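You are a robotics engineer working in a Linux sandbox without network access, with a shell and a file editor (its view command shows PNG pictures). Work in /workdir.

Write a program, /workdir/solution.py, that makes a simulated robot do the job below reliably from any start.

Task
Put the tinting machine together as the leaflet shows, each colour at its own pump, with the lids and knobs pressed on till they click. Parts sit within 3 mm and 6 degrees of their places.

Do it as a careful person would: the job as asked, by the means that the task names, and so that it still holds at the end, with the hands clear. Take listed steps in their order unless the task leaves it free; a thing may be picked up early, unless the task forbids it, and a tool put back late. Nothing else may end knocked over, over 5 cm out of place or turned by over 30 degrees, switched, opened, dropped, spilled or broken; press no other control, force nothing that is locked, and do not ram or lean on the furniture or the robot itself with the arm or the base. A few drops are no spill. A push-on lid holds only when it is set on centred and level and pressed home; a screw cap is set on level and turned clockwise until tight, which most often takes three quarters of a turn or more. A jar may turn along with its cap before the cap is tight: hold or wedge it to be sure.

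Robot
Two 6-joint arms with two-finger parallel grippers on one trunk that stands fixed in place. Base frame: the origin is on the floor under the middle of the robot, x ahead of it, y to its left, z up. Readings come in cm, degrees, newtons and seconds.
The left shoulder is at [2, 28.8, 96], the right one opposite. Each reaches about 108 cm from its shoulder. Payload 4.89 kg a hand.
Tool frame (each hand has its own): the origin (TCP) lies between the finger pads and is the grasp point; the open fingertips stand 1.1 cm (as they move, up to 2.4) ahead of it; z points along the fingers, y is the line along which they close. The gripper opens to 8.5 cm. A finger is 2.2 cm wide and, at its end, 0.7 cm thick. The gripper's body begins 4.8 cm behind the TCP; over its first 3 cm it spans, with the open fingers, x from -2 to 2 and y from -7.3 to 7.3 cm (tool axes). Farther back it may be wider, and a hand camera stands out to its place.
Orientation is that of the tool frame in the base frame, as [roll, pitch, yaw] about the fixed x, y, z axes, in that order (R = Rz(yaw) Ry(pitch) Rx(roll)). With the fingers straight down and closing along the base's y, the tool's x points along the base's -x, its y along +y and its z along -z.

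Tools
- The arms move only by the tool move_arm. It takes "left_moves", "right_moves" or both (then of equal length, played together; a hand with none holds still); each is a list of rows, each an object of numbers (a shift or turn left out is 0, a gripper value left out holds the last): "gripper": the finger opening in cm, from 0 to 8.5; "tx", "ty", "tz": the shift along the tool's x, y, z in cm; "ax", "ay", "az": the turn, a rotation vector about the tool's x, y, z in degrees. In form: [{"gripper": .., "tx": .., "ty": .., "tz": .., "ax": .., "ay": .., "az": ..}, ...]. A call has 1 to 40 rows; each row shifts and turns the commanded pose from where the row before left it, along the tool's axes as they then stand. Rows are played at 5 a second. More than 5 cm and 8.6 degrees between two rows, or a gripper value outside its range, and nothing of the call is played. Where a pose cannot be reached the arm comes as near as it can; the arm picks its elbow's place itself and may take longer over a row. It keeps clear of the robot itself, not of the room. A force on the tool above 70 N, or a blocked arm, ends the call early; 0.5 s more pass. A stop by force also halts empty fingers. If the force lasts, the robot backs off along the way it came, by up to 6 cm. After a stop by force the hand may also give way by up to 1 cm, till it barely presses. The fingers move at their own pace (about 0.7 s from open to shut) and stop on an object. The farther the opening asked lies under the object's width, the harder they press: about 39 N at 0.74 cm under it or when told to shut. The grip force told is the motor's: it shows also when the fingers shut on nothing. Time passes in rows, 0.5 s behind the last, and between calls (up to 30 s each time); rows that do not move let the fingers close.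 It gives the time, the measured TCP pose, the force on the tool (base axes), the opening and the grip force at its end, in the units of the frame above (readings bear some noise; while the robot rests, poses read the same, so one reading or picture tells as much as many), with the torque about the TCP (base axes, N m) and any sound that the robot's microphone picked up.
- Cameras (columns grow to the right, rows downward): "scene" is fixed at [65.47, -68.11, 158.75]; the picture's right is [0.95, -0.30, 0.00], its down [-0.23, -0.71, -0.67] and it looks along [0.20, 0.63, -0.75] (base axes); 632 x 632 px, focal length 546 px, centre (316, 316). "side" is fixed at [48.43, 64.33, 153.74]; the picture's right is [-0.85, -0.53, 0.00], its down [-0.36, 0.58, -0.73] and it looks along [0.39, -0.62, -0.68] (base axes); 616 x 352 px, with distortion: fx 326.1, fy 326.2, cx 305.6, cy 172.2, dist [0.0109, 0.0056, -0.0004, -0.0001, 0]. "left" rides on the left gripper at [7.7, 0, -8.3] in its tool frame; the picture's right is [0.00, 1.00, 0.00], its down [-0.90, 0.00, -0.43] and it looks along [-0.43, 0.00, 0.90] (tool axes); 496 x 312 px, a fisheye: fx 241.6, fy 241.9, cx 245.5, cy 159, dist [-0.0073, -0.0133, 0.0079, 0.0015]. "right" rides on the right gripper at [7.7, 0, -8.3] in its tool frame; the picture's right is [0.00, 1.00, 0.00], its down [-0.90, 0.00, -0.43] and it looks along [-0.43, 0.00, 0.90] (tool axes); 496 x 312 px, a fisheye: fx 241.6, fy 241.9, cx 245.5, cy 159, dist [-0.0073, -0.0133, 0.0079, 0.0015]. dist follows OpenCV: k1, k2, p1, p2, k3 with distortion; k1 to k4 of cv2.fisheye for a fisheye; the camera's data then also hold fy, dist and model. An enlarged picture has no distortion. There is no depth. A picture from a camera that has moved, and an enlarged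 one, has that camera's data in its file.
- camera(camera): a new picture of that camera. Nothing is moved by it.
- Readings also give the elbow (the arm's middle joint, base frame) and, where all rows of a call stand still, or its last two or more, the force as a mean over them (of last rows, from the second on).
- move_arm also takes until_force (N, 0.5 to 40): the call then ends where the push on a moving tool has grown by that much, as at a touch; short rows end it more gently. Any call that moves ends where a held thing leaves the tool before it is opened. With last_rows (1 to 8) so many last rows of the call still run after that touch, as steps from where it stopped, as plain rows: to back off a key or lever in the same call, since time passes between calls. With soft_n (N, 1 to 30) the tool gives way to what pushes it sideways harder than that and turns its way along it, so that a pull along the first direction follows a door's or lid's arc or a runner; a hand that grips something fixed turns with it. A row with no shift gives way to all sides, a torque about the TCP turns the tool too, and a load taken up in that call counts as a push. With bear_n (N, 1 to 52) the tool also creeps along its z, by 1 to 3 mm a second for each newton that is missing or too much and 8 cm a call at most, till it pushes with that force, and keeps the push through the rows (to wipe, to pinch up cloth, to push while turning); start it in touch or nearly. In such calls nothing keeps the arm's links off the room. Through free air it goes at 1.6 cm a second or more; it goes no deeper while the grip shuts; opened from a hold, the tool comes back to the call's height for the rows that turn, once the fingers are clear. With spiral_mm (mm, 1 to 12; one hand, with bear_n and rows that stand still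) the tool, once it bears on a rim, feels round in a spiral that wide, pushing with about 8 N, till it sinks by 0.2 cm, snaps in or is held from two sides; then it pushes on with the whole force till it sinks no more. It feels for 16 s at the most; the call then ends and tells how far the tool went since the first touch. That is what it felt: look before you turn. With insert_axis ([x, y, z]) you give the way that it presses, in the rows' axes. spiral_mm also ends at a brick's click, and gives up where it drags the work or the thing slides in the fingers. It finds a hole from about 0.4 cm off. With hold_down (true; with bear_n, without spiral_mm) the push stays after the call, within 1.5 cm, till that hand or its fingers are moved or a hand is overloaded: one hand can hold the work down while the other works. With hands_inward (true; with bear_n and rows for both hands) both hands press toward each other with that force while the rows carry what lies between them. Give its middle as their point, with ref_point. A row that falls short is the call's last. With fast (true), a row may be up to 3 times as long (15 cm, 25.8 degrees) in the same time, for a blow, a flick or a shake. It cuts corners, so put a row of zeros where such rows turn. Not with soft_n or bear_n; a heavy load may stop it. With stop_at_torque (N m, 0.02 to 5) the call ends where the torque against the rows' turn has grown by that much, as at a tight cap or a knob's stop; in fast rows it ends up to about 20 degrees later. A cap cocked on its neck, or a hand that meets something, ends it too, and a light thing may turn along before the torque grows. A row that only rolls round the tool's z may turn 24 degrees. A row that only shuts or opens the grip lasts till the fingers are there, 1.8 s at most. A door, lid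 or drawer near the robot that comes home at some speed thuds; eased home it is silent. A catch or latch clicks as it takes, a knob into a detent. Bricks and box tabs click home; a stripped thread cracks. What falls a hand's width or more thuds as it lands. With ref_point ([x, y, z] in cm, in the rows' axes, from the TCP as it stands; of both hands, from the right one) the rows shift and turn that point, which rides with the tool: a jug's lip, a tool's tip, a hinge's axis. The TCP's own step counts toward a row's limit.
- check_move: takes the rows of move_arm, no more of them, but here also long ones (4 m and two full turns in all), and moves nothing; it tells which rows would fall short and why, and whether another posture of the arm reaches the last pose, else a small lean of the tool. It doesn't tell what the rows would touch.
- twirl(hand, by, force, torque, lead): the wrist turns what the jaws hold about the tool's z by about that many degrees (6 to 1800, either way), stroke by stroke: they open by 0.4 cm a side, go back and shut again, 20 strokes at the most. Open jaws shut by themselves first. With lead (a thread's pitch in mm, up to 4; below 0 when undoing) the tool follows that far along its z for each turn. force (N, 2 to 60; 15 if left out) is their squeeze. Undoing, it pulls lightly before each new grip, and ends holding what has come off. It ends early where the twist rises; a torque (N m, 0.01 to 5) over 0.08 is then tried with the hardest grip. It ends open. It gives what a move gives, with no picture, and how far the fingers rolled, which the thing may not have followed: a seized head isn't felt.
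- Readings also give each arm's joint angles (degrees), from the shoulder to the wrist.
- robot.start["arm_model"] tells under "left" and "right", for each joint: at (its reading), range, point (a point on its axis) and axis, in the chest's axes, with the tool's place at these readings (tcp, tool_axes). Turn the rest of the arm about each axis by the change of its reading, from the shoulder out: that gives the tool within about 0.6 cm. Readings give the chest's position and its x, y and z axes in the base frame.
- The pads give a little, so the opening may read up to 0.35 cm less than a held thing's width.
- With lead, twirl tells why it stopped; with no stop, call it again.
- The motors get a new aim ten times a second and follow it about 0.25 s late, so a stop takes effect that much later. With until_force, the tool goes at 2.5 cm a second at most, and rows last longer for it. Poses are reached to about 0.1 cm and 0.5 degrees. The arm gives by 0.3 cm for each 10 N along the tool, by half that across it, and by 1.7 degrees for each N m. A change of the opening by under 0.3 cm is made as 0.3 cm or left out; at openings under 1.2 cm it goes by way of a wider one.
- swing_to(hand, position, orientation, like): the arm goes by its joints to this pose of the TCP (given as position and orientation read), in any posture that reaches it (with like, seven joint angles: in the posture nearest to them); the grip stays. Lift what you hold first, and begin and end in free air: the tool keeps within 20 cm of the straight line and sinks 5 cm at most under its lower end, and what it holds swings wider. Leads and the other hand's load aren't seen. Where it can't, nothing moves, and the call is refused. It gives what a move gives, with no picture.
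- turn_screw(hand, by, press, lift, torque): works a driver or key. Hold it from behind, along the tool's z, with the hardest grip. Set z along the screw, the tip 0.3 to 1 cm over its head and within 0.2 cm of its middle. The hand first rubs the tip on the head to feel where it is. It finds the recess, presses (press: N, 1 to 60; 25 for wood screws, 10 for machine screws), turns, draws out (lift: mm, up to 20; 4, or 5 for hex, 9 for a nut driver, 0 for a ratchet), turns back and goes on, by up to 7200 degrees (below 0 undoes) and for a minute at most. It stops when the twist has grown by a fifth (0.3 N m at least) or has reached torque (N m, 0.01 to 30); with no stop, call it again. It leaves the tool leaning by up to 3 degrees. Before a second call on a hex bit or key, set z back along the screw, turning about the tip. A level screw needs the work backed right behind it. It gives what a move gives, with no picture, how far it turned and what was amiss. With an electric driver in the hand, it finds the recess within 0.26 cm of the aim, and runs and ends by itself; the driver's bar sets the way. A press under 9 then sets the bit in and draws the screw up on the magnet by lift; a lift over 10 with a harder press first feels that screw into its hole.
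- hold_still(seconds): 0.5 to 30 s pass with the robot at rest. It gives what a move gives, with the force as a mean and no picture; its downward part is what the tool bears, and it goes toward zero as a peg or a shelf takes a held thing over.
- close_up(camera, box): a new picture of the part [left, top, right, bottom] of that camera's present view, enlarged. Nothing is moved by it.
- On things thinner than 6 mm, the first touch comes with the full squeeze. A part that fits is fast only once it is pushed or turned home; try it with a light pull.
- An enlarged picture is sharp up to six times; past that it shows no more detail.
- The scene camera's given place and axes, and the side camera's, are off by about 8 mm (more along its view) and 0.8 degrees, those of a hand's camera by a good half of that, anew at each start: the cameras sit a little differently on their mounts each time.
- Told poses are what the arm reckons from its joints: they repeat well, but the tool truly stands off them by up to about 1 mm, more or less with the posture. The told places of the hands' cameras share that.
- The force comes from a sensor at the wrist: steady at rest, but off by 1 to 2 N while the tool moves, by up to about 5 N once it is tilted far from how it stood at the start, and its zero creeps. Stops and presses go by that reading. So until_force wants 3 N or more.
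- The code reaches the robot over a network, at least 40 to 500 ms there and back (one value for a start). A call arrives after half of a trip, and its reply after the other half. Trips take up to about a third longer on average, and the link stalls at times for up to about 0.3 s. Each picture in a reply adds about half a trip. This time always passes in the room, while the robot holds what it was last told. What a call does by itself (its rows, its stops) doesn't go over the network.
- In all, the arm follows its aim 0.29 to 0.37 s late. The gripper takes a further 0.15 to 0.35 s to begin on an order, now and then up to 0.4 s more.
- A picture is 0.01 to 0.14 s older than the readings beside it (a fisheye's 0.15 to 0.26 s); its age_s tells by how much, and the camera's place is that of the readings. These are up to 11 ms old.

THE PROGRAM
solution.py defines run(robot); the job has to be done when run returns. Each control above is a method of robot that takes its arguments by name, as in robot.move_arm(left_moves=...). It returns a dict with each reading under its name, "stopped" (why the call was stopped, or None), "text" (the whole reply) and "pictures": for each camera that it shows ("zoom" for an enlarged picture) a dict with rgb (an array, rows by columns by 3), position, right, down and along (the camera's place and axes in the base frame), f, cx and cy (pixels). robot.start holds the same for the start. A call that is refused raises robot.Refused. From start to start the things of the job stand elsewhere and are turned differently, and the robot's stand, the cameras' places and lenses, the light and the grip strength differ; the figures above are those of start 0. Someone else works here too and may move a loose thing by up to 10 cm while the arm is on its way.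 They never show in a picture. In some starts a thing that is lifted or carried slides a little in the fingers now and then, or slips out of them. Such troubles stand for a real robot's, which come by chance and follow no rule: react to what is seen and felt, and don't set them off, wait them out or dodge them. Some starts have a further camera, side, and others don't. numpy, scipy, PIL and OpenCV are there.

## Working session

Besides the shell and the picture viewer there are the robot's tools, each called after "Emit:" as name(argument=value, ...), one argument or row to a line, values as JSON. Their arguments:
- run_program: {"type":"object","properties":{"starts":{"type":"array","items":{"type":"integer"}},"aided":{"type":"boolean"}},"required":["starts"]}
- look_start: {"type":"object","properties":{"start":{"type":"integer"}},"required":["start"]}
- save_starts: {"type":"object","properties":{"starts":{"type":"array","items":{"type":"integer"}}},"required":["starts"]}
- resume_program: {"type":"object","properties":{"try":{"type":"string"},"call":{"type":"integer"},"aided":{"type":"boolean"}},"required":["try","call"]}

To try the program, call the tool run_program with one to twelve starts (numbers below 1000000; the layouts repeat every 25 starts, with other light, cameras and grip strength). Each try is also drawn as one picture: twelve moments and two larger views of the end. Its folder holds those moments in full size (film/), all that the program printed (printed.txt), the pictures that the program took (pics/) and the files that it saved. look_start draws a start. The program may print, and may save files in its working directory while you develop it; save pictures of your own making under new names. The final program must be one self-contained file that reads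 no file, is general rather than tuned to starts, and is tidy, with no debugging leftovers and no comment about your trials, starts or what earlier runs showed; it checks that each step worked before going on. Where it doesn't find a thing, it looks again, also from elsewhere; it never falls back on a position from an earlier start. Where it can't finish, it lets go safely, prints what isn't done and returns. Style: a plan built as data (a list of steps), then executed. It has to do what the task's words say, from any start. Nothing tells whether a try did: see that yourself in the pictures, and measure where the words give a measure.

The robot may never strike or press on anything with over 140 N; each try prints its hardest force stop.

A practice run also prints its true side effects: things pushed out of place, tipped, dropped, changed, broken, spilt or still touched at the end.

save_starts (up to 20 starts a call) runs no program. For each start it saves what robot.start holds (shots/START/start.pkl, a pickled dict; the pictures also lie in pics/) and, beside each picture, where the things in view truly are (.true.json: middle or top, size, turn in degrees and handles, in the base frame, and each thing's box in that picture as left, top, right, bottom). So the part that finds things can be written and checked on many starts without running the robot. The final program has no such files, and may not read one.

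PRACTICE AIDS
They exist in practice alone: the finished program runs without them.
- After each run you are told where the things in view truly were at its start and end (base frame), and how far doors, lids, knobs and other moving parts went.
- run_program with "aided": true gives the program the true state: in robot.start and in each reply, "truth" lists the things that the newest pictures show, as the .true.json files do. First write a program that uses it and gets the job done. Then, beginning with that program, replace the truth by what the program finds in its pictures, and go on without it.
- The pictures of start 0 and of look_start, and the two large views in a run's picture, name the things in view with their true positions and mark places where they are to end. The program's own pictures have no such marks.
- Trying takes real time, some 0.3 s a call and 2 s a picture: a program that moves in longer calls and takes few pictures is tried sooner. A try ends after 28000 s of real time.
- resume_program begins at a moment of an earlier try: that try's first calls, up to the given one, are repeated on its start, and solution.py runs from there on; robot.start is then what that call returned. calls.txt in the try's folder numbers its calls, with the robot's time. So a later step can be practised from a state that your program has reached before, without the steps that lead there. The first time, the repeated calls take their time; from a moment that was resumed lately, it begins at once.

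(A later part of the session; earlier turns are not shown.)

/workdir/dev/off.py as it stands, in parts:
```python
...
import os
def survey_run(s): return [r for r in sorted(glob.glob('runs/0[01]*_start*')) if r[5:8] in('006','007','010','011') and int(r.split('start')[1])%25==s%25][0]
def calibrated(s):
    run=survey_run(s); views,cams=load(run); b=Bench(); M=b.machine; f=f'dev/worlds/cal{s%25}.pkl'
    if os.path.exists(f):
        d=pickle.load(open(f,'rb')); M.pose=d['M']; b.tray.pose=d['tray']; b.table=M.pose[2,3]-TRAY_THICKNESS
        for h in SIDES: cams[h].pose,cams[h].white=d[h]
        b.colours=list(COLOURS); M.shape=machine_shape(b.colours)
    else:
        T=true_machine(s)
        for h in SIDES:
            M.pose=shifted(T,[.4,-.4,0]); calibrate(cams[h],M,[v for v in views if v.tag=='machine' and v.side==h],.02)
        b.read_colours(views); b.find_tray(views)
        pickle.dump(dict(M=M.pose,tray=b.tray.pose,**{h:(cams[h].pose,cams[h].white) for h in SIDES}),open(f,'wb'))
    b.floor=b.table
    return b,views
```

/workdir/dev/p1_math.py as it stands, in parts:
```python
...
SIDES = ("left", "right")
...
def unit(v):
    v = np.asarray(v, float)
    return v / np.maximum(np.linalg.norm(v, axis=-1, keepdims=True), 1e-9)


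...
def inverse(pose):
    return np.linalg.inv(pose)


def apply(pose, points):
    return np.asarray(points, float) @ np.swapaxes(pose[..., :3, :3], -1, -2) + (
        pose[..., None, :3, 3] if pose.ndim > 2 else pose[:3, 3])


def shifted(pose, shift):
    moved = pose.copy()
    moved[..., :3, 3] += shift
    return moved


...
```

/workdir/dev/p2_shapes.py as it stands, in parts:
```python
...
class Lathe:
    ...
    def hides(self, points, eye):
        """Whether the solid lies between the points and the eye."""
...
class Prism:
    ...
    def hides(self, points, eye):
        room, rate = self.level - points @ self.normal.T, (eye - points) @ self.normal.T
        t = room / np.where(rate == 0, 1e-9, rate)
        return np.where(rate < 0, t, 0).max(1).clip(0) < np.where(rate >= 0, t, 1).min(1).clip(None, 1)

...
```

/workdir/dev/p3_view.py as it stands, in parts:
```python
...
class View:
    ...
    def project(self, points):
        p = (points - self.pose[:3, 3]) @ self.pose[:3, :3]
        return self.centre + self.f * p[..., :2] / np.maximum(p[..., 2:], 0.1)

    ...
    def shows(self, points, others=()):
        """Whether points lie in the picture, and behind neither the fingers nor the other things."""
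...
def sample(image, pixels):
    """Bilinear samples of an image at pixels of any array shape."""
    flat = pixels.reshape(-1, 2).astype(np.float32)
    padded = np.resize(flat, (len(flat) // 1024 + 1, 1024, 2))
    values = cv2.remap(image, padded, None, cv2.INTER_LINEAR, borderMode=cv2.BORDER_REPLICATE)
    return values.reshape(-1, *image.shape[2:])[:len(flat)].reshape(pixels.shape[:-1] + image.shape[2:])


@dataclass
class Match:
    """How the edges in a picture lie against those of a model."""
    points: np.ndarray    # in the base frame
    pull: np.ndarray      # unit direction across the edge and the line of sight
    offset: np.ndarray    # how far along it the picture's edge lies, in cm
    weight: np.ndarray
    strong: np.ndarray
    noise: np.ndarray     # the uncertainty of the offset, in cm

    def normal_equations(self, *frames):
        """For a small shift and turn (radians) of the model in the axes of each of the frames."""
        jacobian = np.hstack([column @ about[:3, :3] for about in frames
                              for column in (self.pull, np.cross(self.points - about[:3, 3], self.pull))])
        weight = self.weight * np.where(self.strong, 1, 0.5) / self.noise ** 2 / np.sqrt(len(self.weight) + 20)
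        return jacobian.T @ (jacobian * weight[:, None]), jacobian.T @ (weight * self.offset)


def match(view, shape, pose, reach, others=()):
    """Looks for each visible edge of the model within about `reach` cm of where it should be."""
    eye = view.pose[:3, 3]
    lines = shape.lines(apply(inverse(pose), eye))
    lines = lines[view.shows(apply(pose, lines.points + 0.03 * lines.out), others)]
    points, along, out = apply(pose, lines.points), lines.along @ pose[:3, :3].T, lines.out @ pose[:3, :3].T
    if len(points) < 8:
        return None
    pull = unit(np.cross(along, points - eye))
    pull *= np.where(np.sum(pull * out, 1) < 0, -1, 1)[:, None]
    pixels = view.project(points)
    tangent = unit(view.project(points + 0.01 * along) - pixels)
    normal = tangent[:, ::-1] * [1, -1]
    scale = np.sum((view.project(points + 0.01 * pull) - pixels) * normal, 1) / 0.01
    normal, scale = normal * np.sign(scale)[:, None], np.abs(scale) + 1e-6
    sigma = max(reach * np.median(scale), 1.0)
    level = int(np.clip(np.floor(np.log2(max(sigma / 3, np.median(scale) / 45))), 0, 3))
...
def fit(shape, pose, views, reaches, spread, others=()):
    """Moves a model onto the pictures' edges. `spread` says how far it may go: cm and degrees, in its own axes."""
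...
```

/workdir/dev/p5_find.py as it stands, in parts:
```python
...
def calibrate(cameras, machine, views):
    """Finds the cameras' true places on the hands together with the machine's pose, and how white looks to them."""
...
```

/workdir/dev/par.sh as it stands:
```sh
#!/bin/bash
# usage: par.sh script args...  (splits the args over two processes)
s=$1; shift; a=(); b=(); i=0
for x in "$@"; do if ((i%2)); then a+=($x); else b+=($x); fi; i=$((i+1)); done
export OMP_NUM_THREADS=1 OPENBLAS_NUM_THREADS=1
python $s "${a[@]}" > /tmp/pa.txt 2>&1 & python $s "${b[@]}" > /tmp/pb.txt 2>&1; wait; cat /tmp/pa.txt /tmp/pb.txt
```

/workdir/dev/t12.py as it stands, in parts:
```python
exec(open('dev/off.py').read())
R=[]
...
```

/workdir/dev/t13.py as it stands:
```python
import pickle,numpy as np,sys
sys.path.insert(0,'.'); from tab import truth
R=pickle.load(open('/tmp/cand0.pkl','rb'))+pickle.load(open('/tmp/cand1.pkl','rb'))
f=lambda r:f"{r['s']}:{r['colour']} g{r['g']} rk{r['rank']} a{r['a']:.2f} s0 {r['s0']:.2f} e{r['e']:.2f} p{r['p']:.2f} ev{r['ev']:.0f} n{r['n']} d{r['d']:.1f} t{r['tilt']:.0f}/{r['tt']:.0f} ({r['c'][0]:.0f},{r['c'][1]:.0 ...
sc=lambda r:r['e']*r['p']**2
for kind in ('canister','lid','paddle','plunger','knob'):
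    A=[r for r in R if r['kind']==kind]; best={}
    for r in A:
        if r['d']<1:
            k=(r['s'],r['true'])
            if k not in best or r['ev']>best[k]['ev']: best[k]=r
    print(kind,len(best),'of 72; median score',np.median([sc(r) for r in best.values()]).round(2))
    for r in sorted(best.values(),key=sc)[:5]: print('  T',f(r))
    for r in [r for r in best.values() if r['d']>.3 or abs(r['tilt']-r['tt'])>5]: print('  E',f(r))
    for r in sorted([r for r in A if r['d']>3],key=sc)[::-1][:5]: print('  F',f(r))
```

Emit:
run_program(
  starts=[0,2,4,6,9,10,12,14,15,18,19,24],
  aided=true,
)

```text
start 0: the program ran to its end; ended at 79 s after 42 calls; force stops 0; side effects: none; picture: runs/012_start0/film.png
truly, at the start (base frame, cm): tinting machine middle [81.6, -3.0, 85.0], turned -90.0 degrees; red canister middle [86.6, 21.0, 84.7], turned -73.0 degrees; stirring paddle middle [97.9, -17.7, 82.1], turned -90.0 degrees; red plunger middle [90.7, -41.1, 84.2], turned -120.0 degrees; yellow canister middle [87.1, 33.2, 84.7], turned -90.0 degrees; stirring paddle middle [94.8, -12.0, 81.9], turned 163.0 degrees; yellow plunger middle [82.9, -42.2, 84.2], turned -156.0 degrees; blue canister middle [92.8, 12.1, 84.8], turned -85.0 degrees; stirring paddle middle [97.9, -33.7, 82.9], turned -92.0 degrees; blue plunger middle [71.5, -14.8, 84.2], turned -161.0 degrees; canister lid middle [76.5, 38.6, 81.3], turned -144.0 degrees; grey stirrer knob middle [70.7, -22.6, 81.8], turned -84.0 degrees; canister lid middle [73.2, 25.6, 81.6], turned -162.0 degrees; grey stirrer knob middle [76.3, -30.3, 81.8], turned -25.0 degrees; canister lid middle [76.8, 15.8, 81.6], turned -90.0 degrees; grey stirrer knob middle [72.4, -35.4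, 81.8], turned 45.0 degrees
truly, at the end (base frame, cm): tinting machine middle [81.6, -3.0, 85.0], turned -90.0 degrees; red canister middle [86.6, 21.0, 84.7], turned -73.0 degrees; stirring paddle middle [97.9, -17.7, 82.1], turned -90.0 degrees; red plunger middle [90.7, -41.1, 84.2], turned -120.0 degrees; yellow canister middle [87.1, 33.2, 84.7], turned -90.0 degrees; stirring paddle middle [94.8, -12.0, 81.9], turned 163.0 degrees; yellow plunger middle [82.9, -42.2, 84.2], turned -156.0 degrees; blue canister middle [92.8, 12.1, 84.8], turned -85.0 degrees; stirring paddle middle [97.9, -33.7, 82.9], turned -92.0 degrees; blue plunger middle [71.5, -14.8, 84.2], turned -161.0 degrees; canister lid middle [76.5, 38.6, 81.3], turned -144.0 degrees; grey stirrer knob middle [70.7, -22.6, 81.8], turned -84.0 degrees; canister lid middle [73.2, 25.6, 81.6], turned -162.0 degrees; grey stirrer knob middle [76.3, -30.3, 81.8], turned -25.0 degrees; canister lid middle [76.8, 15.8, 81.6], turned -90.0 degrees; grey stirrer knob middle [72.4, -35.4, 81.8], turned 45.0 degrees
[[82.33, -3.1, 80.9], [82.17, -3.01, 80.94]]

start 2: the program ran to its end; ended at 69 s after 42 calls; force stops 0; side effects: none; picture: runs/012_start2/film.png
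truly, at the start (base frame, cm): tinting machine middle [78.5, -7.8, 85.0], turned 92.0 degrees; red canister middle [81.9, 18.7, 84.7], turned 66.0 degrees; stirring paddle middle [74.9, -27.7, 85.7], turned -26.0 degrees; red plunger middle [64.0, -21.3, 84.2], turned 23.0 degrees; yellow canister middle [83.7, 28.9, 84.6], turned 119.0 degrees; stirring paddle middle [78.4, -36.0, 85.7], turned -45.0 degrees; yellow plunger middle [83.9, -45.7, 83.3], turned 62.0 degrees; blue canister middle [77.1, 11.4, 84.7], turned -90.0 degrees; stirring paddle middle [88.5, -21.7, 82.1], turned 161.0 degrees; blue plunger middle [63.9, -11.7, 84.2], turned 172.0 degrees; canister lid middle [69.2, 31.7, 81.6], turned 157.0 degrees; grey stirrer knob middle [66.5, -32.6, 81.8], turned -35.0 degrees; canister lid middle [64.4, 20.3, 81.6], turned 86.0 degrees; grey stirrer knob middle [66.0, -39.5, 81.8], turned -171.0 degrees; canister lid middle [64.6, 9.8, 81.6], turned -157.0 degrees; grey stirrer knob middle [70.6, -49.6, 81.2], turned 69.0 degrees
truly, at the end (base frame, cm): tinting machine middle [78.5, -7.8, 85.0], turned 92.0 degrees; red canister middle [81.9, 18.7, 84.7], turned 66.0 degrees; stirring paddle middle [74.9, -27.7, 85.7], turned -26.0 degrees; red plunger middle [64.0, -21.3, 84.2], turned 23.0 degrees; yellow canister middle [83.7, 28.9, 84.6], turned 119.0 degrees; stirring paddle middle [78.4, -36.0, 85.7], turned -45.0 degrees; yellow plunger middle [83.9, -45.7, 83.3], turned 62.0 degrees; blue canister middle [77.1, 11.4, 84.7], turned -90.0 degrees; stirring paddle middle [88.5, -21.7, 82.1], turned 161.0 degrees; blue plunger middle [63.9, -11.7, 84.2], turned 172.0 degrees; canister lid middle [69.2, 31.7, 81.6], turned 157.0 degrees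; grey stirrer knob middle [66.5, -32.6, 81.8], turned -35.0 degrees; canister lid middle [64.4, 20.3, 81.6], turned 86.0 degrees; grey stirrer knob middle [66.0, -39.5, 81.8], turned -171.0 degrees; canister lid middle [64.6, 9.8, 81.6], turned -157.0 degrees; grey stirrer knob middle [70.6, -49.6, 81.2], turned 69.0 degrees
[[78.15, -7.81, 81.05], [77.91, -7.87, 80.87]]

start 4: the program ran to its end; ended at 68 s after 42 calls; force stops 0; side effects: none; picture: runs/012_start4/film.png
truly, at the start (base frame, cm): tinting machine middle [66.5, -7.8, 85.0], turned -89.0 degrees; red canister middle [76.6, 22.0, 84.7], turned 100.0 degrees; stirring paddle middle [77.0, -28.9, 85.7], turned 26.0 degrees; red plunger middle [55.7, -12.2, 84.2], turned 118.0 degrees; yellow canister middle [76.9, 29.8, 84.7], turned 6.0 degrees; stirring paddle middle [66.2, -30.3, 85.7], turned 27.0 degrees; yellow plunger middle [57.6, -49.5, 83.3], turned -150.0 degrees; blue canister middle [72.9, 11.2, 84.7], turned -15.0 degrees; stirring paddle middle [77.7, -43.5, 85.7], turned -8.0 degrees; blue plunger middle [81.0, -8.3, 81.3], turned -97.0 degrees; canister lid middle [62.2, 33.4, 81.4], turned 168.0 degrees; grey stirrer knob middle [60.0, -31.3, 81.8], turned 1.0 degrees; canister lid middle [63.8, 19.8, 81.6], turned 167.0 degrees; grey stirrer knob middle [60.5, -39.0, 81.8], turned 67.0 degrees; canister lid middle [61.3, 11.0, 81.6], turned -89.0 degrees; grey stirrer knob middle [64.8, -49.6, 80.9], turned 64.0 degrees
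truly, at the end (base frame, cm): tinting machine middle [66.5, -7.8, 85.0], turned -89.0 degrees; red canister middle [76.6, 22.0, 84.7], turned 100.0 degrees; stirring paddle middle [77.0, -28.9, 85.7], turned 26.0 degrees; red plunger middle [55.7, -12.2, 84.2], turned 118.0 degrees; yellow canister middle [76.9, 29.8, 84.7], turned 6.0 degrees; stirring paddle middle [66.2, -30.3, 85.7], turned 27.0 degrees; yellow plunger middle [57.6, -49.5, 83.3], turned -150.0 degrees; blue canister middle [72.9, 11.2, 84.7], turned -15.0 degrees; stirring paddle middle [77.7, -43.5, 85.7], turned -8.0 degrees; blue plunger middle [81.0, -8.3, 81.3], turned -97.0 degrees; canister lid middle [62.2, 33.4, 81.4], turned 168.0 degrees; grey stirrer knob middle [60.0, -31.3, 81.8], turned 1.0 degrees; canister lid middle [63.8, 19.8, 81.6], turned 167.0 degrees; grey stirrer knob middle [60.5, -39.0, 81.8], turned 67.0 degrees; canister lid middle [61.3, 11.0, 81.6], turned -89.0 degrees; grey stirrer knob middle [64.8, -49.6, 80.9], turned 64.0 degrees
[[67.27, -7.69, 79.76], [67.02, -7.8, 80.9]]

start 6: the program ran to its end; ended at 60 s after 42 calls; force stops 0; side effects: none; picture: runs/012_start6/film.png
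truly, at the start (base frame, cm): tinting machine middle [76.9, 10.2, 84.9], turned 175.0 degrees; red canister middle [83.0, 26.7, 84.8], turned 75.0 degrees; stirring paddle middle [78.1, -2.3, 85.7], turned -176.0 degrees; red plunger middle [75.8, -29.5, 83.3], turned -31.0 degrees; yellow canister middle [64.0, 23.4, 84.7], turned 11.0 degrees; stirring paddle middle [84.7, -11.3, 85.5], turned 153.0 degrees; yellow plunger middle [63.2, -22.8, 84.2], turned 121.0 degrees; blue canister middle [83.6, 38.5, 84.8], turned -177.0 degrees; stirring paddle middle [67.9, -16.9, 85.7], turned -180.0 degrees; blue plunger middle [69.6, -10.7, 84.2], turned -121.0 degrees; canister lid middle [68.7, 48.8, 81.6], turned 95.0 degrees; grey stirrer knob middle [60.6, -10.1, 81.8], turned -131.0 degrees; canister lid middle [66.8, 39.6, 81.6], turned -90.0 degrees; grey stirrer knob middle [60.6, -16.5, 81.8], turned 109.0 degrees; canister lid middle [66.8, 30.8, 81.6], turned -90.0 degrees; grey stirrer knob middle [64.8, -27.7, 81.8], turned -118.0 degrees
truly, at the end (base frame, cm): tinting machine middle [76.9, 10.2, 84.9], turned 175.0 degrees; red canister middle [83.0, 26.7, 84.8], turned 75.0 degrees; stirring paddle middle [78.1, -2.3, 85.7], turned -176.0 degrees; red plunger middle [75.8, -29.5, 83.3], turned -31.0 degrees; yellow canister middle [64.0, 23.4, 84.7], turned 11.0 degrees; stirring paddle middle [84.7, -11.3, 85.5], turned 153.0 degrees; yellow plunger middle [63.2, -22.8, 84.2], turned 121.0 degrees; blue canister middle [83.6, 38.5, 84.8], turned -177.0 degrees; stirring paddle middle [67.9, -16.9, 85.7], turned -180.0 degrees; blue plunger middle [69.6, -10.7, 84.2], turned -121.0 degrees; canister lid middle [68.7, 48.8, 81.6], turned 95.0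 degrees; grey stirrer knob middle [60.6, -10.1, 81.8], turned -131.0 degrees; canister lid middle [66.8, 39.6, 81.6], turned -90.0 degrees; grey stirrer knob middle [60.6, -16.5, 81.8], turned 109.0 degrees; canister lid middle [66.8, 30.8, 81.6], turned -90.0 degrees; grey stirrer knob middle [64.8, -27.7, 81.8], turned -118.0 degrees
[[77.09, 9.42, 80.06], [76.82, 9.58, 80.84]]

start 9: the program ran to its end; ended at 64 s after 42 calls; force stops 0; side effects: none; picture: runs/012_start9/film.png
truly, at the start (base frame, cm): tinting machine middle [80.2, 6.7, 85.0], turned -90.0 degrees; red canister middle [86.7, 33.8, 84.7], turned -6.0 degrees; stirring paddle middle [98.0, -8.0, 82.1], turned -113.0 degrees; red plunger middle [93.0, -14.6, 81.7], turned 89.0 degrees; yellow canister middle [89.2, 48.1, 84.4], turned 94.0 degrees; stirring paddle middle [85.0, -12.9, 85.7], turned -99.0 degrees; yellow plunger middle [90.1, -22.0, 84.2], turned -33.0 degrees; blue canister middle [88.2, 25.8, 84.7], turned 145.0 degrees; stirring paddle middle [88.2, -30.1, 85.7], turned 99.0 degrees; blue plunger middle [71.9, -13.6, 84.2], turned 82.0 degrees; canister lid middle [72.5, 43.1, 81.6], turned 76.0 degrees; grey stirrer knob middle [76.1, -10.0, 81.8], turned -91.0 degrees; canister lid middle [74.2, 34.6, 81.6], turned 3.0 degrees; grey stirrer knob middle [74.3, -29.0, 81.8], turned 160.0 degrees; canister lid middle [75.5, 25.6, 81.6], turned -90.0 degrees; grey stirrer knob middle [69.8, -32.3, 81.8], turned 171.0 degrees
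truly, at the end (base frame, cm): tinting machine middle [80.2, 6.7, 85.0], turned -90.0 degrees; red canister middle [86.7, 33.8, 84.7], turned -6.0 degrees; stirring paddle middle [98.0, -8.0, 82.1], turned -113.0 degrees; red plunger middle [93.0, -14.6, 81.7], turned 89.0 degrees; yellow canister middle [89.2, 48.1, 84.4], turned 94.0 degrees; stirring paddle middle [85.0, -12.9, 85.7], turned -99.0 degrees; yellow plunger middle [90.1, -22.0, 84.2], turned -33.0 degrees; blue canister middle [88.2, 25.8, 84.7], turned 145.0 degrees; stirring paddle middle [88.2, -30.1, 85.7], turned 99.0 degrees; blue plunger middle [71.9, -13.6, 84.2], turned 82.0 degrees; canister lid middle [72.5, 43.1, 81.6], turned 76.0 degrees; grey stirrer knob middle [76.1, -10.0, 81.8], turned -91.0 degrees; canister lid middle [74.2, 34.6, 81.6], turned 3.0 degrees; grey stirrer knob middle [74.3, -29.0, 81.8], turned 160.0 degrees; canister lid middle [75.5, 25.6, 81.6], turned -90.0 degrees; grey stirrer knob middle [69.8, -32.3, 81.8], turned 171.0 degrees
[[80.63, 6.89, 80.67], [80.82, 6.68, 80.92]]

start 10: the program ran to its end; ended at 74 s after 42 calls; force stops 0; side effects: none; picture: runs/012_start10/film.png
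truly, at the start (base frame, cm): tinting machine middle [86.5, 1.1, 84.9], turned 165.0 degrees; red canister middle [83.1, 26.1, 84.7], turned -99.0 degrees; stirring paddle middle [90.1, -14.2, 85.7], turned -171.0 degrees; red plunger middle [73.9, -31.5, 84.2], turned -78.0 degrees; yellow canister middle [92.1, 39.1, 84.7], turned 30.0 degrees; stirring paddle middle [88.4, -26.0, 85.7], turned -45.0 degrees; yellow plunger middle [70.6, -37.6, 84.2], turned -91.0 degrees; blue canister middle [93.5, 16.4, 84.8], turned -95.0 degrees; stirring paddle middle [94.0, -34.3, 85.8], turned 99.0 degrees; blue plunger middle [82.6, -36.0, 84.2], turned -13.0 degrees; canister lid middle [78.5, 40.3, 81.6], turned -33.0 degrees; grey stirrer knob middle [77.8, -13.6, 81.8], turned 139.0 degrees; canister lid middle [73.9, 30.9, 81.6], turned 121.0 degrees; grey stirrer knob middle [71.3, -26.6, 81.8], turned -9.0 degrees; canister lid middle [81.5, 17.2, 81.6], turned -129.0 degrees; grey stirrer knob middle [74.9, -39.8, 81.3], turned 174.0 degrees
truly, at the end (base frame, cm): tinting machine middle [86.5, 1.1, 84.9], turned 165.0 degrees; red canister middle [83.1, 26.1, 84.7], turned -99.0 degrees; stirring paddle middle [90.1, -14.2, 85.7], turned -171.0 degrees; red plunger middle [73.9, -31.5, 84.2], turned -78.0 degrees; yellow canister middle [92.1, 39.1, 84.7], turned 30.0 degrees; stirring paddle middle [88.4, -26.0, 85.7], turned -45.0 degrees; yellow plunger middle [70.6, -37.6, 84.2], turned -91.0 degrees; blue canister middle [93.5, 16.4, 84.8], turned -95.0 degrees; stirring paddle middle [94.0, -34.3, 85.8], turned 99.0 degrees; blue plunger middle [82.6, -36.0, 84.2], turned -13.0 degrees; canister lid middle [78.5, 40.3, 81.6], turned -33.0 degrees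; grey stirrer knob middle [77.8, -13.6, 81.8], turned 139.0 degrees; canister lid middle [73.9, 30.9, 81.6], turned 121.0 degrees; grey stirrer knob middle [71.3, -26.6, 81.8], turned -9.0 degrees; canister lid middle [81.5, 17.2, 81.6], turned -129.0 degrees; grey stirrer knob middle [74.9, -39.8, 81.3], turned 174.0 degrees
[[85.98, 0.41, 80.81], [86.29, 0.54, 80.79]]

start 12: the program ran to its end; ended at 70 s after 42 calls; force stops 0; side effects: none; picture: runs/012_start12/film.png
truly, at the start (base frame, cm): tinting machine middle [81.6, 7.0, 85.0], turned -90.0 degrees; red canister middle [85.9, 26.1, 84.7], turned 80.0 degrees; stirring paddle middle [98.4, 0.1, 82.1], turned -15.0 degrees; red plunger middle [79.4, -21.6, 84.2], turned -75.0 degrees; yellow canister middle [90.8, 49.3, 84.3], turned -152.0 degrees; stirring paddle middle [86.0, -19.5, 85.7], turned 3.0 degrees; yellow plunger middle [79.8, -34.5, 83.3], turned 41.0 degrees; blue canister middle [93.5, 8.1, 84.6], turned 93.0 degrees; stirring paddle middle [86.9, -31.0, 85.7], turned 166.0 degrees; blue plunger middle [94.0, -27.7, 83.3], turned 144.0 degrees; canister lid middle [80.3, 47.6, 81.5], turned -151.0 degrees; grey stirrer knob middle [74.8, -13.0, 81.8], turned -90.0 degrees; canister lid middle [76.8, 34.6, 81.6], turned -90.0 degrees; grey stirrer knob middle [72.6, -18.7, 81.8], turned -111.0 degrees; canister lid middle [76.8, 25.8, 81.6], turned -90.0 degrees; grey stirrer knob middle [73.5, -31.5, 81.8], turned -36.0 degrees
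truly, at the end (base frame, cm): tinting machine middle [81.6, 7.0, 85.0], turned -90.0 degrees; red canister middle [85.9, 26.1, 84.7], turned 80.0 degrees; stirring paddle middle [98.4, 0.1, 82.1], turned -15.0 degrees; red plunger middle [79.4, -21.6, 84.2], turned -75.0 degrees; yellow canister middle [90.8, 49.3, 84.3], turned -152.0 degrees; stirring paddle middle [86.0, -19.5, 85.7], turned 3.0 degrees; yellow plunger middle [79.8, -34.5, 83.3], turned 41.0 degrees; blue canister middle [93.5, 8.1, 84.6], turned 93.0 degrees; stirring paddle middle [86.9, -31.0, 85.7], turned 166.0 degrees; blue plunger middle [94.0, -27.7, 83.3], turned 144.0 degrees; canister lid middle [80.3, 47.6, 81.5], turned -151.0 degrees; grey stirrer knob middle [74.8, -13.0, 81.8], turned -90.0 degrees; canister lid middle [76.8, 34.6, 81.6], turned -90.0 degrees; grey stirrer knob middle [72.6, -18.7, 81.8], turned -111.0 degrees; canister lid middle [76.8, 25.8, 81.6], turned -90.0 degrees; grey stirrer knob middle [73.5, -31.5, 81.8], turned -36.0 degrees
[[82.11, 7.0, 80.34], [82.19, 7.04, 80.94]]

start 14: the program ran to its end; ended at 66 s after 42 calls; force stops 0; side effects: none; picture: runs/012_start14/film.png
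truly, at the start (base frame, cm): tinting machine middle [81.6, -8.0, 85.0], turned -90.0 degrees; red canister middle [81.4, 23.1, 84.7], turned 0.0 degrees; stirring paddle middle [72.8, -56.2, 81.6], turned 22.0 degrees; red plunger middle [105.2, -19.0, 81.5], turned 107.0 degrees; yellow canister middle [87.5, 30.9, 84.7], turned -144.0 degrees; stirring paddle middle [88.4, -36.0, 85.7], turned -45.0 degrees; yellow plunger middle [94.3, -33.0, 83.3], turned -178.0 degrees; blue canister middle [94.4, 18.0, 84.8], turned 63.0 degrees; stirring paddle middle [83.6, -56.6, 81.6], turned -22.0 degrees; blue plunger middle [91.7, -2.7, 84.2], turned 131.0 degrees; canister lid middle [72.0, 31.0, 81.5], turned 120.0 degrees; grey stirrer knob middle [71.0, -19.6, 81.8], turned 145.0 degrees; canister lid middle [72.7, 21.3, 81.6], turned -54.0 degrees; grey stirrer knob middle [74.9, -27.9, 81.8], turned 73.0 degrees; canister lid middle [76.8, 10.8, 81.6], turned -90.0 degrees; grey stirrer knob middle [79.1, -41.4, 81.8], turned 170.0 degrees
truly, at the end (base frame, cm): tinting machine middle [81.6, -8.0, 85.0], turned -90.0 degrees; red canister middle [81.4, 23.1, 84.7], turned 0.0 degrees; stirring paddle middle [72.8, -56.2, 81.6], turned 22.0 degrees; red plunger middle [105.2, -19.0, 81.5], turned 107.0 degrees; yellow canister middle [87.5, 30.9, 84.7], turned -144.0 degrees; stirring paddle middle [88.4, -36.0, 85.7], turned -45.0 degrees; yellow plunger middle [94.3, -33.0, 83.3], turned -178.0 degrees; blue canister middle [94.4, 18.0, 84.8], turned 63.0 degrees; stirring paddle middle [83.6, -56.6, 81.6], turned -22.0 degrees; blue plunger middle [91.7, -2.7, 84.2], turned 131.0 degrees; canister lid middle [72.0, 31.0, 81.5], turned 120.0 degrees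; grey stirrer knob middle [71.0, -19.6, 81.8], turned 145.0 degrees; canister lid middle [72.7, 21.3, 81.6], turned -54.0 degrees; grey stirrer knob middle [74.9, -27.9, 81.8], turned 73.0 degrees; canister lid middle [76.8, 10.8, 81.6], turned -90.0 degrees; grey stirrer knob middle [79.1, -41.4, 81.8], turned 170.0 degrees
[[82.84, -7.98, 80.23], [82.12, -8.02, 80.94]]

start 15: the program ran to its end; ended at 72 s after 42 calls; force stops 0; side effects: none; picture: runs/012_start15/film.png
truly, at the start (base frame, cm): tinting machine middle [81.6, 7.0, 85.0], turned -90.0 degrees; red canister middle [92.9, 35.5, 84.8], turned -22.0 degrees; stirring paddle middle [75.3, -30.4, 85.7], turned -53.0 degrees; red plunger middle [79.9, -10.4, 84.2], turned -159.0 degrees; yellow canister middle [89.7, 48.8, 84.3], turned 128.0 degrees; stirring paddle middle [97.8, -18.0, 82.4], turned -100.0 degrees; yellow plunger middle [88.5, -27.2, 84.2], turned 3.0 degrees; blue canister middle [91.5, 27.1, 84.7], turned 133.0 degrees; stirring paddle middle [87.2, -32.5, 85.7], turned 6.0 degrees; blue plunger middle [96.1, -2.9, 81.4], turned 99.0 degrees; canister lid middle [76.2, 48.5, 81.3], turned -112.0 degrees; grey stirrer knob middle [71.7, -12.4, 81.8], turned 146.0 degrees; canister lid middle [76.8, 34.6, 81.6], turned -90.0 degrees; grey stirrer knob middle [73.1, -17.3, 81.8], turned -121.0 degrees; canister lid middle [76.8, 25.8, 81.6], turned -90.0 degrees; grey stirrer knob middle [74.7, -23.7, 81.8], turned -154.0 degrees
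truly, at the end (base frame, cm): tinting machine middle [81.6, 7.0, 85.0], turned -90.0 degrees; red canister middle [92.9, 35.5, 84.8], turned -22.0 degrees; stirring paddle middle [75.3, -30.4, 85.7], turned -53.0 degrees; red plunger middle [79.9, -10.4, 84.2], turned -159.0 degrees; yellow canister middle [89.7, 48.8, 84.3], turned 128.0 degrees; stirring paddle middle [97.8, -18.0, 82.4], turned -100.0 degrees; yellow plunger middle [88.5, -27.2, 84.2], turned 3.0 degrees; blue canister middle [91.5, 27.1, 84.7], turned 133.0 degrees; stirring paddle middle [87.2, -32.5, 85.7], turned 6.0 degrees; blue plunger middle [96.1, -2.9, 81.4], turned 99.0 degrees; canister lid middle [76.2, 48.5, 81.3], turned -112.0 degrees; grey stirrer knob middle [71.7, -12.4, 81.8], turned 146.0 degrees; canister lid middle [76.8, 34.6, 81.6], turned -90.0 degrees; grey stirrer knob middle [73.1, -17.3, 81.8], turned -121.0 degrees; canister lid middle [76.8, 25.8, 81.6], turned -90.0 degrees; grey stirrer knob middle [74.7, -23.7, 81.8], turned -154.0 degrees
[[82.03, 6.89, 80.65], [82.2, 6.93, 80.94]]

start 18: the program ran to its end; ended at 74 s after 42 calls; force stops 0; side effects: none; picture: runs/012_start18/film.png
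truly, at the start (base frame, cm): tinting machine middle [86.6, -8.0, 85.0], turned -90.0 degrees; red canister middle [91.1, 34.1, 84.3], turned 158.0 degrees; stirring paddle middle [93.4, -28.0, 85.7], turned -45.0 degrees; red plunger middle [80.3, -42.3, 84.2], turned -163.0 degrees; yellow canister middle [99.9, 33.7, 84.5], turned -80.0 degrees; stirring paddle middle [93.4, -36.0, 85.7], turned -45.0 degrees; yellow plunger middle [83.3, -26.3, 84.2], turned 140.0 degrees; blue canister middle [90.2, 22.9, 84.7], turned 11.0 degrees; stirring paddle middle [88.6, -57.1, 81.6], turned -23.0 degrees; blue plunger middle [96.5, -9.0, 84.2], turned 92.0 degrees; canister lid middle [78.8, 34.0, 81.3], turned 54.0 degrees; grey stirrer knob middle [75.5, -23.1, 81.8], turned -110.0 degrees; canister lid middle [78.6, 24.6, 81.6], turned -26.0 degrees; grey stirrer knob middle [81.4, -34.1, 81.8], turned 173.0 degrees; canister lid middle [81.8, 10.8, 81.6], turned -90.0 degrees; grey stirrer knob middle [81.1, -50.2, 81.3], turned -5.0 degrees
truly, at the end (base frame, cm): tinting machine middle [86.6, -8.0, 85.0], turned -90.0 degrees; red canister middle [91.1, 34.1, 84.3], turned 158.0 degrees; stirring paddle middle [93.4, -28.0, 85.7], turned -45.0 degrees; red plunger middle [80.3, -42.3, 84.2], turned -163.0 degrees; yellow canister middle [99.9, 33.7, 84.5], turned -80.0 degrees; stirring paddle middle [93.4, -36.0, 85.7], turned -45.0 degrees; yellow plunger middle [83.3, -26.3, 84.2], turned 140.0 degrees; blue canister middle [90.2, 22.9, 84.7], turned 11.0 degrees; stirring paddle middle [88.6, -57.1, 81.6], turned -23.0 degrees; blue plunger middle [96.5, -9.0, 84.2], turned 92.0 degrees; canister lid middle [78.8, 34.0, 81.3], turned 54.0 degrees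; grey stirrer knob middle [75.5, -23.1, 81.8], turned -110.0 degrees; canister lid middle [78.6, 24.6, 81.6], turned -26.0 degrees; grey stirrer knob middle [81.4, -34.1, 81.8], turned 173.0 degrees; canister lid middle [81.8, 10.8, 81.6], turned -90.0 degrees; grey stirrer knob middle [81.1, -50.2, 81.3], turned -5.0 degrees
[[86.51, -8.15, 81.32], [87.16, -8.01, 80.96]]

start 19: the program ran to its end; ended at 76 s after 42 calls; force stops 0; side effects: none; picture: runs/012_start19/film.png
truly, at the start (base frame, cm): tinting machine middle [81.6, -3.7, 85.0], turned -89.0 degrees; red canister middle [84.2, 23.7, 84.7], turned -2.0 degrees; stirring paddle middle [97.4, -9.9, 82.1], turned 161.0 degrees; red plunger middle [92.2, -42.7, 84.2], turned 51.0 degrees; yellow canister middle [91.5, 33.9, 84.7], turned 126.0 degrees; stirring paddle middle [88.7, -31.6, 85.7], turned -44.0 degrees; yellow plunger middle [90.2, -23.6, 84.2], turned -90.0 degrees; blue canister middle [86.9, 15.8, 84.7], turned -89.0 degrees; stirring paddle middle [85.2, -40.7, 85.7], turned -23.0 degrees; blue plunger middle [71.0, -28.0, 84.2], turned -85.0 degrees; canister lid middle [77.1, 36.8, 81.5], turned -104.0 degrees; grey stirrer knob middle [71.2, -22.9, 81.8], turned -74.0 degrees; canister lid middle [76.5, 23.9, 81.6], turned -89.0 degrees; grey stirrer knob middle [76.2, -29.9, 81.8], turned -122.0 degrees; canister lid middle [76.6, 15.1, 81.6], turned -89.0 degrees; grey stirrer knob middle [76.3, -47.0, 80.9], turned 44.0 degrees
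truly, at the end (base frame, cm): tinting machine middle [81.6, -3.7, 85.0], turned -89.0 degrees; red canister middle [84.2, 23.7, 84.7], turned -2.0 degrees; stirring paddle middle [97.4, -9.9, 82.1], turned 161.0 degrees; red plunger middle [92.2, -42.7, 84.2], turned 51.0 degrees; yellow canister middle [91.5, 33.9, 84.7], turned 126.0 degrees; stirring paddle middle [88.7, -31.6, 85.7], turned -44.0 degrees; yellow plunger middle [90.2, -23.6, 84.2], turned -90.0 degrees; blue canister middle [86.9, 15.8, 84.7], turned -89.0 degrees; stirring paddle middle [85.2, -40.7, 85.7], turned -23.0 degrees; blue plunger middle [71.0, -28.0, 84.2], turned -85.0 degrees; canister lid middle [77.1, 36.8, 81.5], turned -104.0 degrees; grey stirrer knob middle [71.2, -22.9, 81.8], turned -74.0 degrees; canister lid middle [76.5, 23.9, 81.6], turned -89.0 degrees; grey stirrer knob middle [76.2, -29.9, 81.8], turned -122.0 degrees; canister lid middle [76.6, 15.1, 81.6], turned -89.0 degrees; grey stirrer knob middle [76.3, -47.0, 80.9], turned 44.0 degrees
[[82.18, -3.82, 80.97], [82.16, -3.67, 81.01]]

start 24: the program ran to its end; ended at 83 s after 42 calls; force stops 0; side effects: none; picture: runs/012_start24/film.png
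truly, at the start (base frame, cm): tinting machine middle [83.3, -1.8, 84.9], turned -11.0 degrees; red canister middle [86.8, 33.1, 84.7], turned 129.0 degrees; stirring paddle middle [93.1, -19.4, 82.3], turned -142.0 degrees; red plunger middle [73.4, -13.6, 84.2], turned -103.0 degrees; yellow canister middle [87.8, 44.0, 84.4], turned -31.0 degrees; stirring paddle middle [83.4, -26.0, 85.7], turned -45.0 degrees; yellow plunger middle [72.0, -37.4, 84.2], turned 127.0 degrees; blue canister middle [83.7, 19.1, 84.7], turned -51.0 degrees; stirring paddle middle [80.5, -37.6, 85.7], turned 145.0 degrees; blue plunger middle [76.4, -18.0, 84.2], turned -90.0 degrees; canister lid middle [71.8, 38.4, 81.6], turned -90.0 degrees; grey stirrer knob middle [67.7, -14.1, 81.8], turned -41.0 degrees; canister lid middle [71.8, 29.6, 81.6], turned -90.0 degrees; grey stirrer knob middle [66.8, -25.4, 81.8], turned 179.0 degrees; canister lid middle [68.0, 21.5, 81.6], turned 174.0 degrees; grey stirrer knob middle [66.4, -34.4, 81.8], turned -12.0 degrees
truly, at the end (base frame, cm): tinting machine middle [83.3, -1.8, 84.9], turned -11.0 degrees; red canister middle [86.8, 33.1, 84.7], turned 129.0 degrees; stirring paddle middle [93.1, -19.4, 82.3], turned -142.0 degrees; red plunger middle [73.4, -13.6, 84.2], turned -103.0 degrees; yellow canister middle [87.8, 44.0, 84.4], turned -31.0 degrees; stirring paddle middle [83.4, -26.0, 85.7], turned -45.0 degrees; yellow plunger middle [72.0, -37.4, 84.2], turned 127.0 degrees; blue canister middle [83.7, 19.1, 84.7], turned -51.0 degrees; stirring paddle middle [80.5, -37.6, 85.7], turned 145.0 degrees; blue plunger middle [76.4, -18.0, 84.2], turned -90.0 degrees; canister lid middle [71.8, 38.4, 81.6], turned -90.0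 degrees; grey stirrer knob middle [67.7, -14.1, 81.8], turned -41.0 degrees; canister lid middle [71.8, 29.6, 81.6], turned -90.0 degrees; grey stirrer knob middle [66.8, -25.4, 81.8], turned 179.0 degrees; canister lid middle [68.0, 21.5, 81.6], turned 174.0 degrees; grey stirrer knob middle [66.4, -34.4, 81.8], turned -12.0 degrees
[[82.61, -0.83, 81.25], [83.45, -1.19, 80.93]]
```

```bash
cd /workdir; rm dev/worlds/cal*.pkl; python - <<'E'
s=open('dev/off.py').read()
s=s.replace("""if r[5:8] in('006','007','010','011') and int(r.split('start')[1])%25==s%25][0]""","""if r[5:8] in('006','007','010','011','012') and int(r.split('start')[1])%25==s%25][-1]""")
s=s.replace("""        for h in SIDES:
            M.pose=shifted(T,[.4,-.4,0]); calibrate(cams[h],M,[v for v in views if v.tag=='machine' and v.side==h],.02)
""","""        M.pose=shifted(T,[.4,-.4,0]); calibrate([cams[h] for h in SIDES],M,[v for v in views if v.tag=='machine'])
""")
open('dev/off.py','w').write(s)
s=open('dev/p3_view.py').read()
old=s[s.index("@dataclass\nclass Likeness"):]
new='''@dataclass
class Likeness:
    edges: float       # share of the model's outline that the pictures show
    paint: float       # share of its skin that has the right paint
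    evidence: float    # length of edge explained, to tell rival poses apart

    @property
    def score(self):
        return self.edges * self.paint ** 2

    @property
    def merit(self):
        return self.evidence * self.paint ** 2


def likeness(shape, place, views, others=()):
    """How well the pictures bear out a model at this pose; each picture may be a little off."""
    edges, paints, evidence = [np.zeros(5)], {name: [[0.5]] for name in set(shape.paints) - {""}}, 0.0
    for view in views:
        pose = fit(shape, place, [view], [0.13], [0.03] * 3 + [0.01] * 3, others)
        found = match(view, shape, pose, 0.07, others)
        if found:
            edges.append(found.weight[found.strong])
            evidence += np.sum((found.weight - 0.2) * np.where(found.strong, 1, 0.4))
            eye = apply(inverse(pose), view.pose[:3, 3])
            facing = np.sum(unit(eye - shape.skin) * shape.normals, 1) > 0.4
            facing &= ~shape.hides(shape.skin + 0.03 * shape.normals, eye)
            points = apply(pose, shape.skin)
            facing &= view.shows(points, others)
            for name, samples in paints.items():
                samples.append(sample(view.paints[name], view.project(points[facing & (shape.paints == name)])))
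    shares = [np.concatenate(samples).mean() for samples in paints.values()]
    return Likeness(np.concatenate(edges).mean(), np.prod(shares) ** (1 / len(shares)), evidence)
'''
open('dev/p3_view.py','w').write(s.replace(old,new))
E
time dev/par.sh dev/t12.py 0 2 4 6 9 10 12 14 15 18 19 24; python dev/t13.py
```

```text
canister 51 of 72; median score 0.49
  T 12:blue g0 rk0 a0.71 s0 0.27 e0.34 p0.88 ev136 n4 d0.2 t9/9 (94,8)
  T 19:blue g0 rk0 a0.89 s0 0.27 e0.39 p0.85 ev184 n4 d0.1 t0/0 (87,16)
  T 4:blue g0 rk0 a0.96 s0 0.28 e0.37 p0.94 ev153 n4 d0.2 t3/0 (73,11)
  T 4:yellow g0 rk0 a0.92 s0 0.31 e0.39 p0.95 ev131 n4 d0.0 t0/0 (77,30)
  T 5:blue g0 rk0 a0.94 s0 0.37 e0.40 p0.95 ev174 n4 d0.1 t0/0 (77,21)
  E 4:red g0 rk0 a1.12 s0 0.40 e0.43 p0.99 ev192 n4 d0.4 t0/0 (77,22)
  E 24:yellow g0 rk0 a0.94 s0 0.61 e0.63 p0.91 ev196 n4 d0.4 t21/20 (88,44)
  F 14:blue g1 rk0 a0.50 s0 0.21 e0.28 p0.98 ev24 n4 d43.5 t92/2 (109,-23)
  F 10:blue g1 rk2 a0.48 s0 0.22 e0.27 p0.99 ev14 n3 d67.0 t91/1 (98,-50)
  F 18:blue g1 rk3 a0.44 s0 0.15 e0.25 p0.98 ev11 n4 d60.3 t93/0 (113,-33)
  F 7:blue g1 rk4 a0.48 s0 0.22 e0.26 p0.96 ev15 n4 d50.6 t91/0 (103,-24)
  F 18:blue g1 rk4 a0.44 s0 0.24 e0.24 p0.98 ev4 n4 d60.0 t94/0 (115,-32)
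lid 51 of 72; median score 0.53
  T 10: g0 rk2 a0.79 s0 0.51 e0.47 p0.85 ev120 n3 d0.2 t0/0 (79,40)
  T 5: g0 rk1 a0.83 s0 0.41 e0.40 p0.97 ev108 n4 d0.1 t0/0 (67,21)
  T 10: g0 rk1 a0.88 s0 0.33 e0.44 p0.94 ev146 n4 d0.1 t0/0 (74,31)
  T 24: g0 rk1 a0.81 s0 0.42 e0.45 p0.96 ev60 n2 d0.4 t3/0 (68,21)
  T 10: g0 rk0 a0.92 s0 0.47 e0.46 p0.95 ev160 n4 d0.1 t0/0 (82,17)
  E 24: g0 rk1 a0.81 s0 0.42 e0.45 p0.96 ev60 n2 d0.4 t3/0 (68,21)
paddle 51 of 72; median score 0.47
  T 24: g0 rk0 a0.66 s0 0.37 e0.36 p0.79 ev68 n4 d0.3 t0/0 (81,-38)
  T 24: g0 rk1 a0.58 s0 0.25 e0.39 p0.87 ev72 n4 d0.2 t0/0 (83,-26)
  T 5: g1 rk0 a0.74 s0 0.16 e0.36 p0.92 ev56 n4 d0.1 t87/90 (92,2)
  T 18: g0 rk1 a0.60 s0 0.22 e0.54 p0.77 ev176 n4 d0.1 t0/0 (93,-28)
  T 5: g0 rk1 a0.45 s0 0.28 e0.42 p0.89 ev90 n4 d0.1 t5/6 (85,-10)
  E 14: g1 rk0 a0.91 s0 0.48 e0.48 p0.98 ev61 n2 d0.4 t89/90 (73,-56)
  E 24: g0 rk0 a0.66 s0 0.37 e0.36 p0.79 ev68 n4 d0.3 t0/0 (81,-38)
  E 24: g1 rk0 a0.97 s0 0.54 e0.56 p0.97 ev154 n4 d0.4 t87/88 (93,-19)
  F 24: g0 rk4 a0.37 s0 0.34 e0.28 p0.88 ev31 n4 d4.3 t6/88 (91,-17)
  F 9: g0 rk2 a0.35 s0 0.26 e0.24 p0.87 ev15 n4 d4.0 t5/90 (96,-7)
  F 14: g1 rk7 a0.47 s0 0.12 e0.19 p0.86 ev4 n3 d5.0 t105/90 (86,-52)
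  F 5: g0 rk4 a0.32 s0 0.18 e0.19 p0.86 ev-1 n4 d4.0 t11/90 (89,1)
  F 0: g1 rk6 a0.51 s0 0.08 e0.19 p0.84 ev-4 n4 d4.8 t100/90 (96,-7)
plunger 50 of 72; median score 0.48
  T 24:blue g0 rk1 a0.54 s0 0.19 e0.31 p0.84 ev40 n4 d0.4 t5/0 (77,-18)
  T 24:yellow g0 rk0 a0.65 s0 0.42 e0.41 p0.83 ev36 n3 d0.6 t0/0 (72,-37)
  T 14:yellow g0 rk0 a0.65 s0 0.34 e0.41 p0.88 ev84 n4 d0.1 t0/0 (94,-33)
  T 5:blue g0 rk0 a0.53 s0 0.36 e0.43 p0.86 ev91 n4 d0.1 t0/0 (82,9)
  T 7:blue g0 rk1 a0.41 s0 0.35 e0.43 p0.89 ev103 n4 d0.1 t0/0 (89,8)
  E 10:red g0 rk0 a0.70 s0 0.53 e0.50 p0.89 ev41 n3 d0.5 t1/0 (74,-32)
  E 24:yellow g0 rk0 a0.65 s0 0.42 e0.41 p0.83 ev36 n3 d0.6 t0/0 (72,-37)
  E 24:blue g0 rk1 a0.54 s0 0.19 e0.31 p0.84 ev40 n4 d0.4 t5/0 (77,-18)
  F 14:blue g1 rk0 a0.52 s0 0.20 e0.31 p0.82 ev26 n4 d22.4 t91/0 (108,-18)
  F 1:red g1 rk0 a0.67 s0 0.15 e0.49 p0.57 ev87 n3 d40.7 t84/0 (57,-41)
  F 1:blue g1 rk0 a0.67 s0 0.15 e0.49 p0.57 ev87 n3 d23.9 t84/0 (57,-41)
  F 5:blue g1 rk0 a0.64 s0 0.14 e0.41 p0.62 ev65 n4 d51.1 t85/0 (73,-42)
  F 5:yellow g1 rk0 a0.64 s0 0.14 e0.41 p0.62 ev65 n4 d10.5 t85/0 (73,-42)
knob 51 of 72; median score 0.56
  T 18: g3 rk2 a0.58 s0 0.19 e0.32 p0.78 ev23 n3 d0.2 t180/90 (81,-50)
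  T 10: g1 rk8 a0.78 s0 0.19 e0.32 p0.80 ev13 n2 d0.4 t35/90 (75,-40)
  T 18: g0 rk1 a0.79 s0 0.55 e0.42 p0.85 ev63 n4 d0.0 t0/0 (81,-34)
  T 14: g1 rk6 a0.90 s0 0.41 e0.41 p0.94 ev58 n4 d0.1 t0/0 (75,-28)
  T 0: g0 rk2 a0.73 s0 0.58 e0.53 p0.85 ev76 n4 d0.1 t0/0 (71,-23)
  E 10: g1 rk8 a0.78 s0 0.19 e0.32 p0.80 ev13 n2 d0.4 t35/90 (75,-40)
  E 18: g3 rk2 a0.58 s0 0.19 e0.32 p0.78 ev23 n3 d0.2 t180/90 (81,-50)
  E 24: g1 rk2 a0.98 s0 0.32 e0.47 p0.91 ev28 n2 d0.4 t16/0 (68,-14)
  E 24: g0 rk1 a0.79 s0 0.56 e0.61 p0.97 ev28 n1 d0.6 t0/0 (67,-26)
  F 15: g0 rk3 a0.55 s0 0.33 e0.40 p0.90 ev12 n1 d77.1 t29/0 (106,57)
  F 15: g3 rk3 a0.53 s0 0.25 e0.34 p0.92 ev10 n1 d77.2 t153/0 (106,57)
  F 20: g0 rk4 a0.48 s0 0.12 e0.27 p0.99 ev9 n4 d35.4 t29/0 (78,21)
  F 14: g0 rk8 a0.42 s0 0.15 e0.28 p0.98 ev10 n3 d50.9 t7/0 (74,31)
  F 19: g0 rk3 a0.57 s0 0.19 e0.33 p0.87 ev8 n1 d77.7 t13/0 (106,47)
real	2m55.762s
user	5m42.424s
sys	0m2.362s
```

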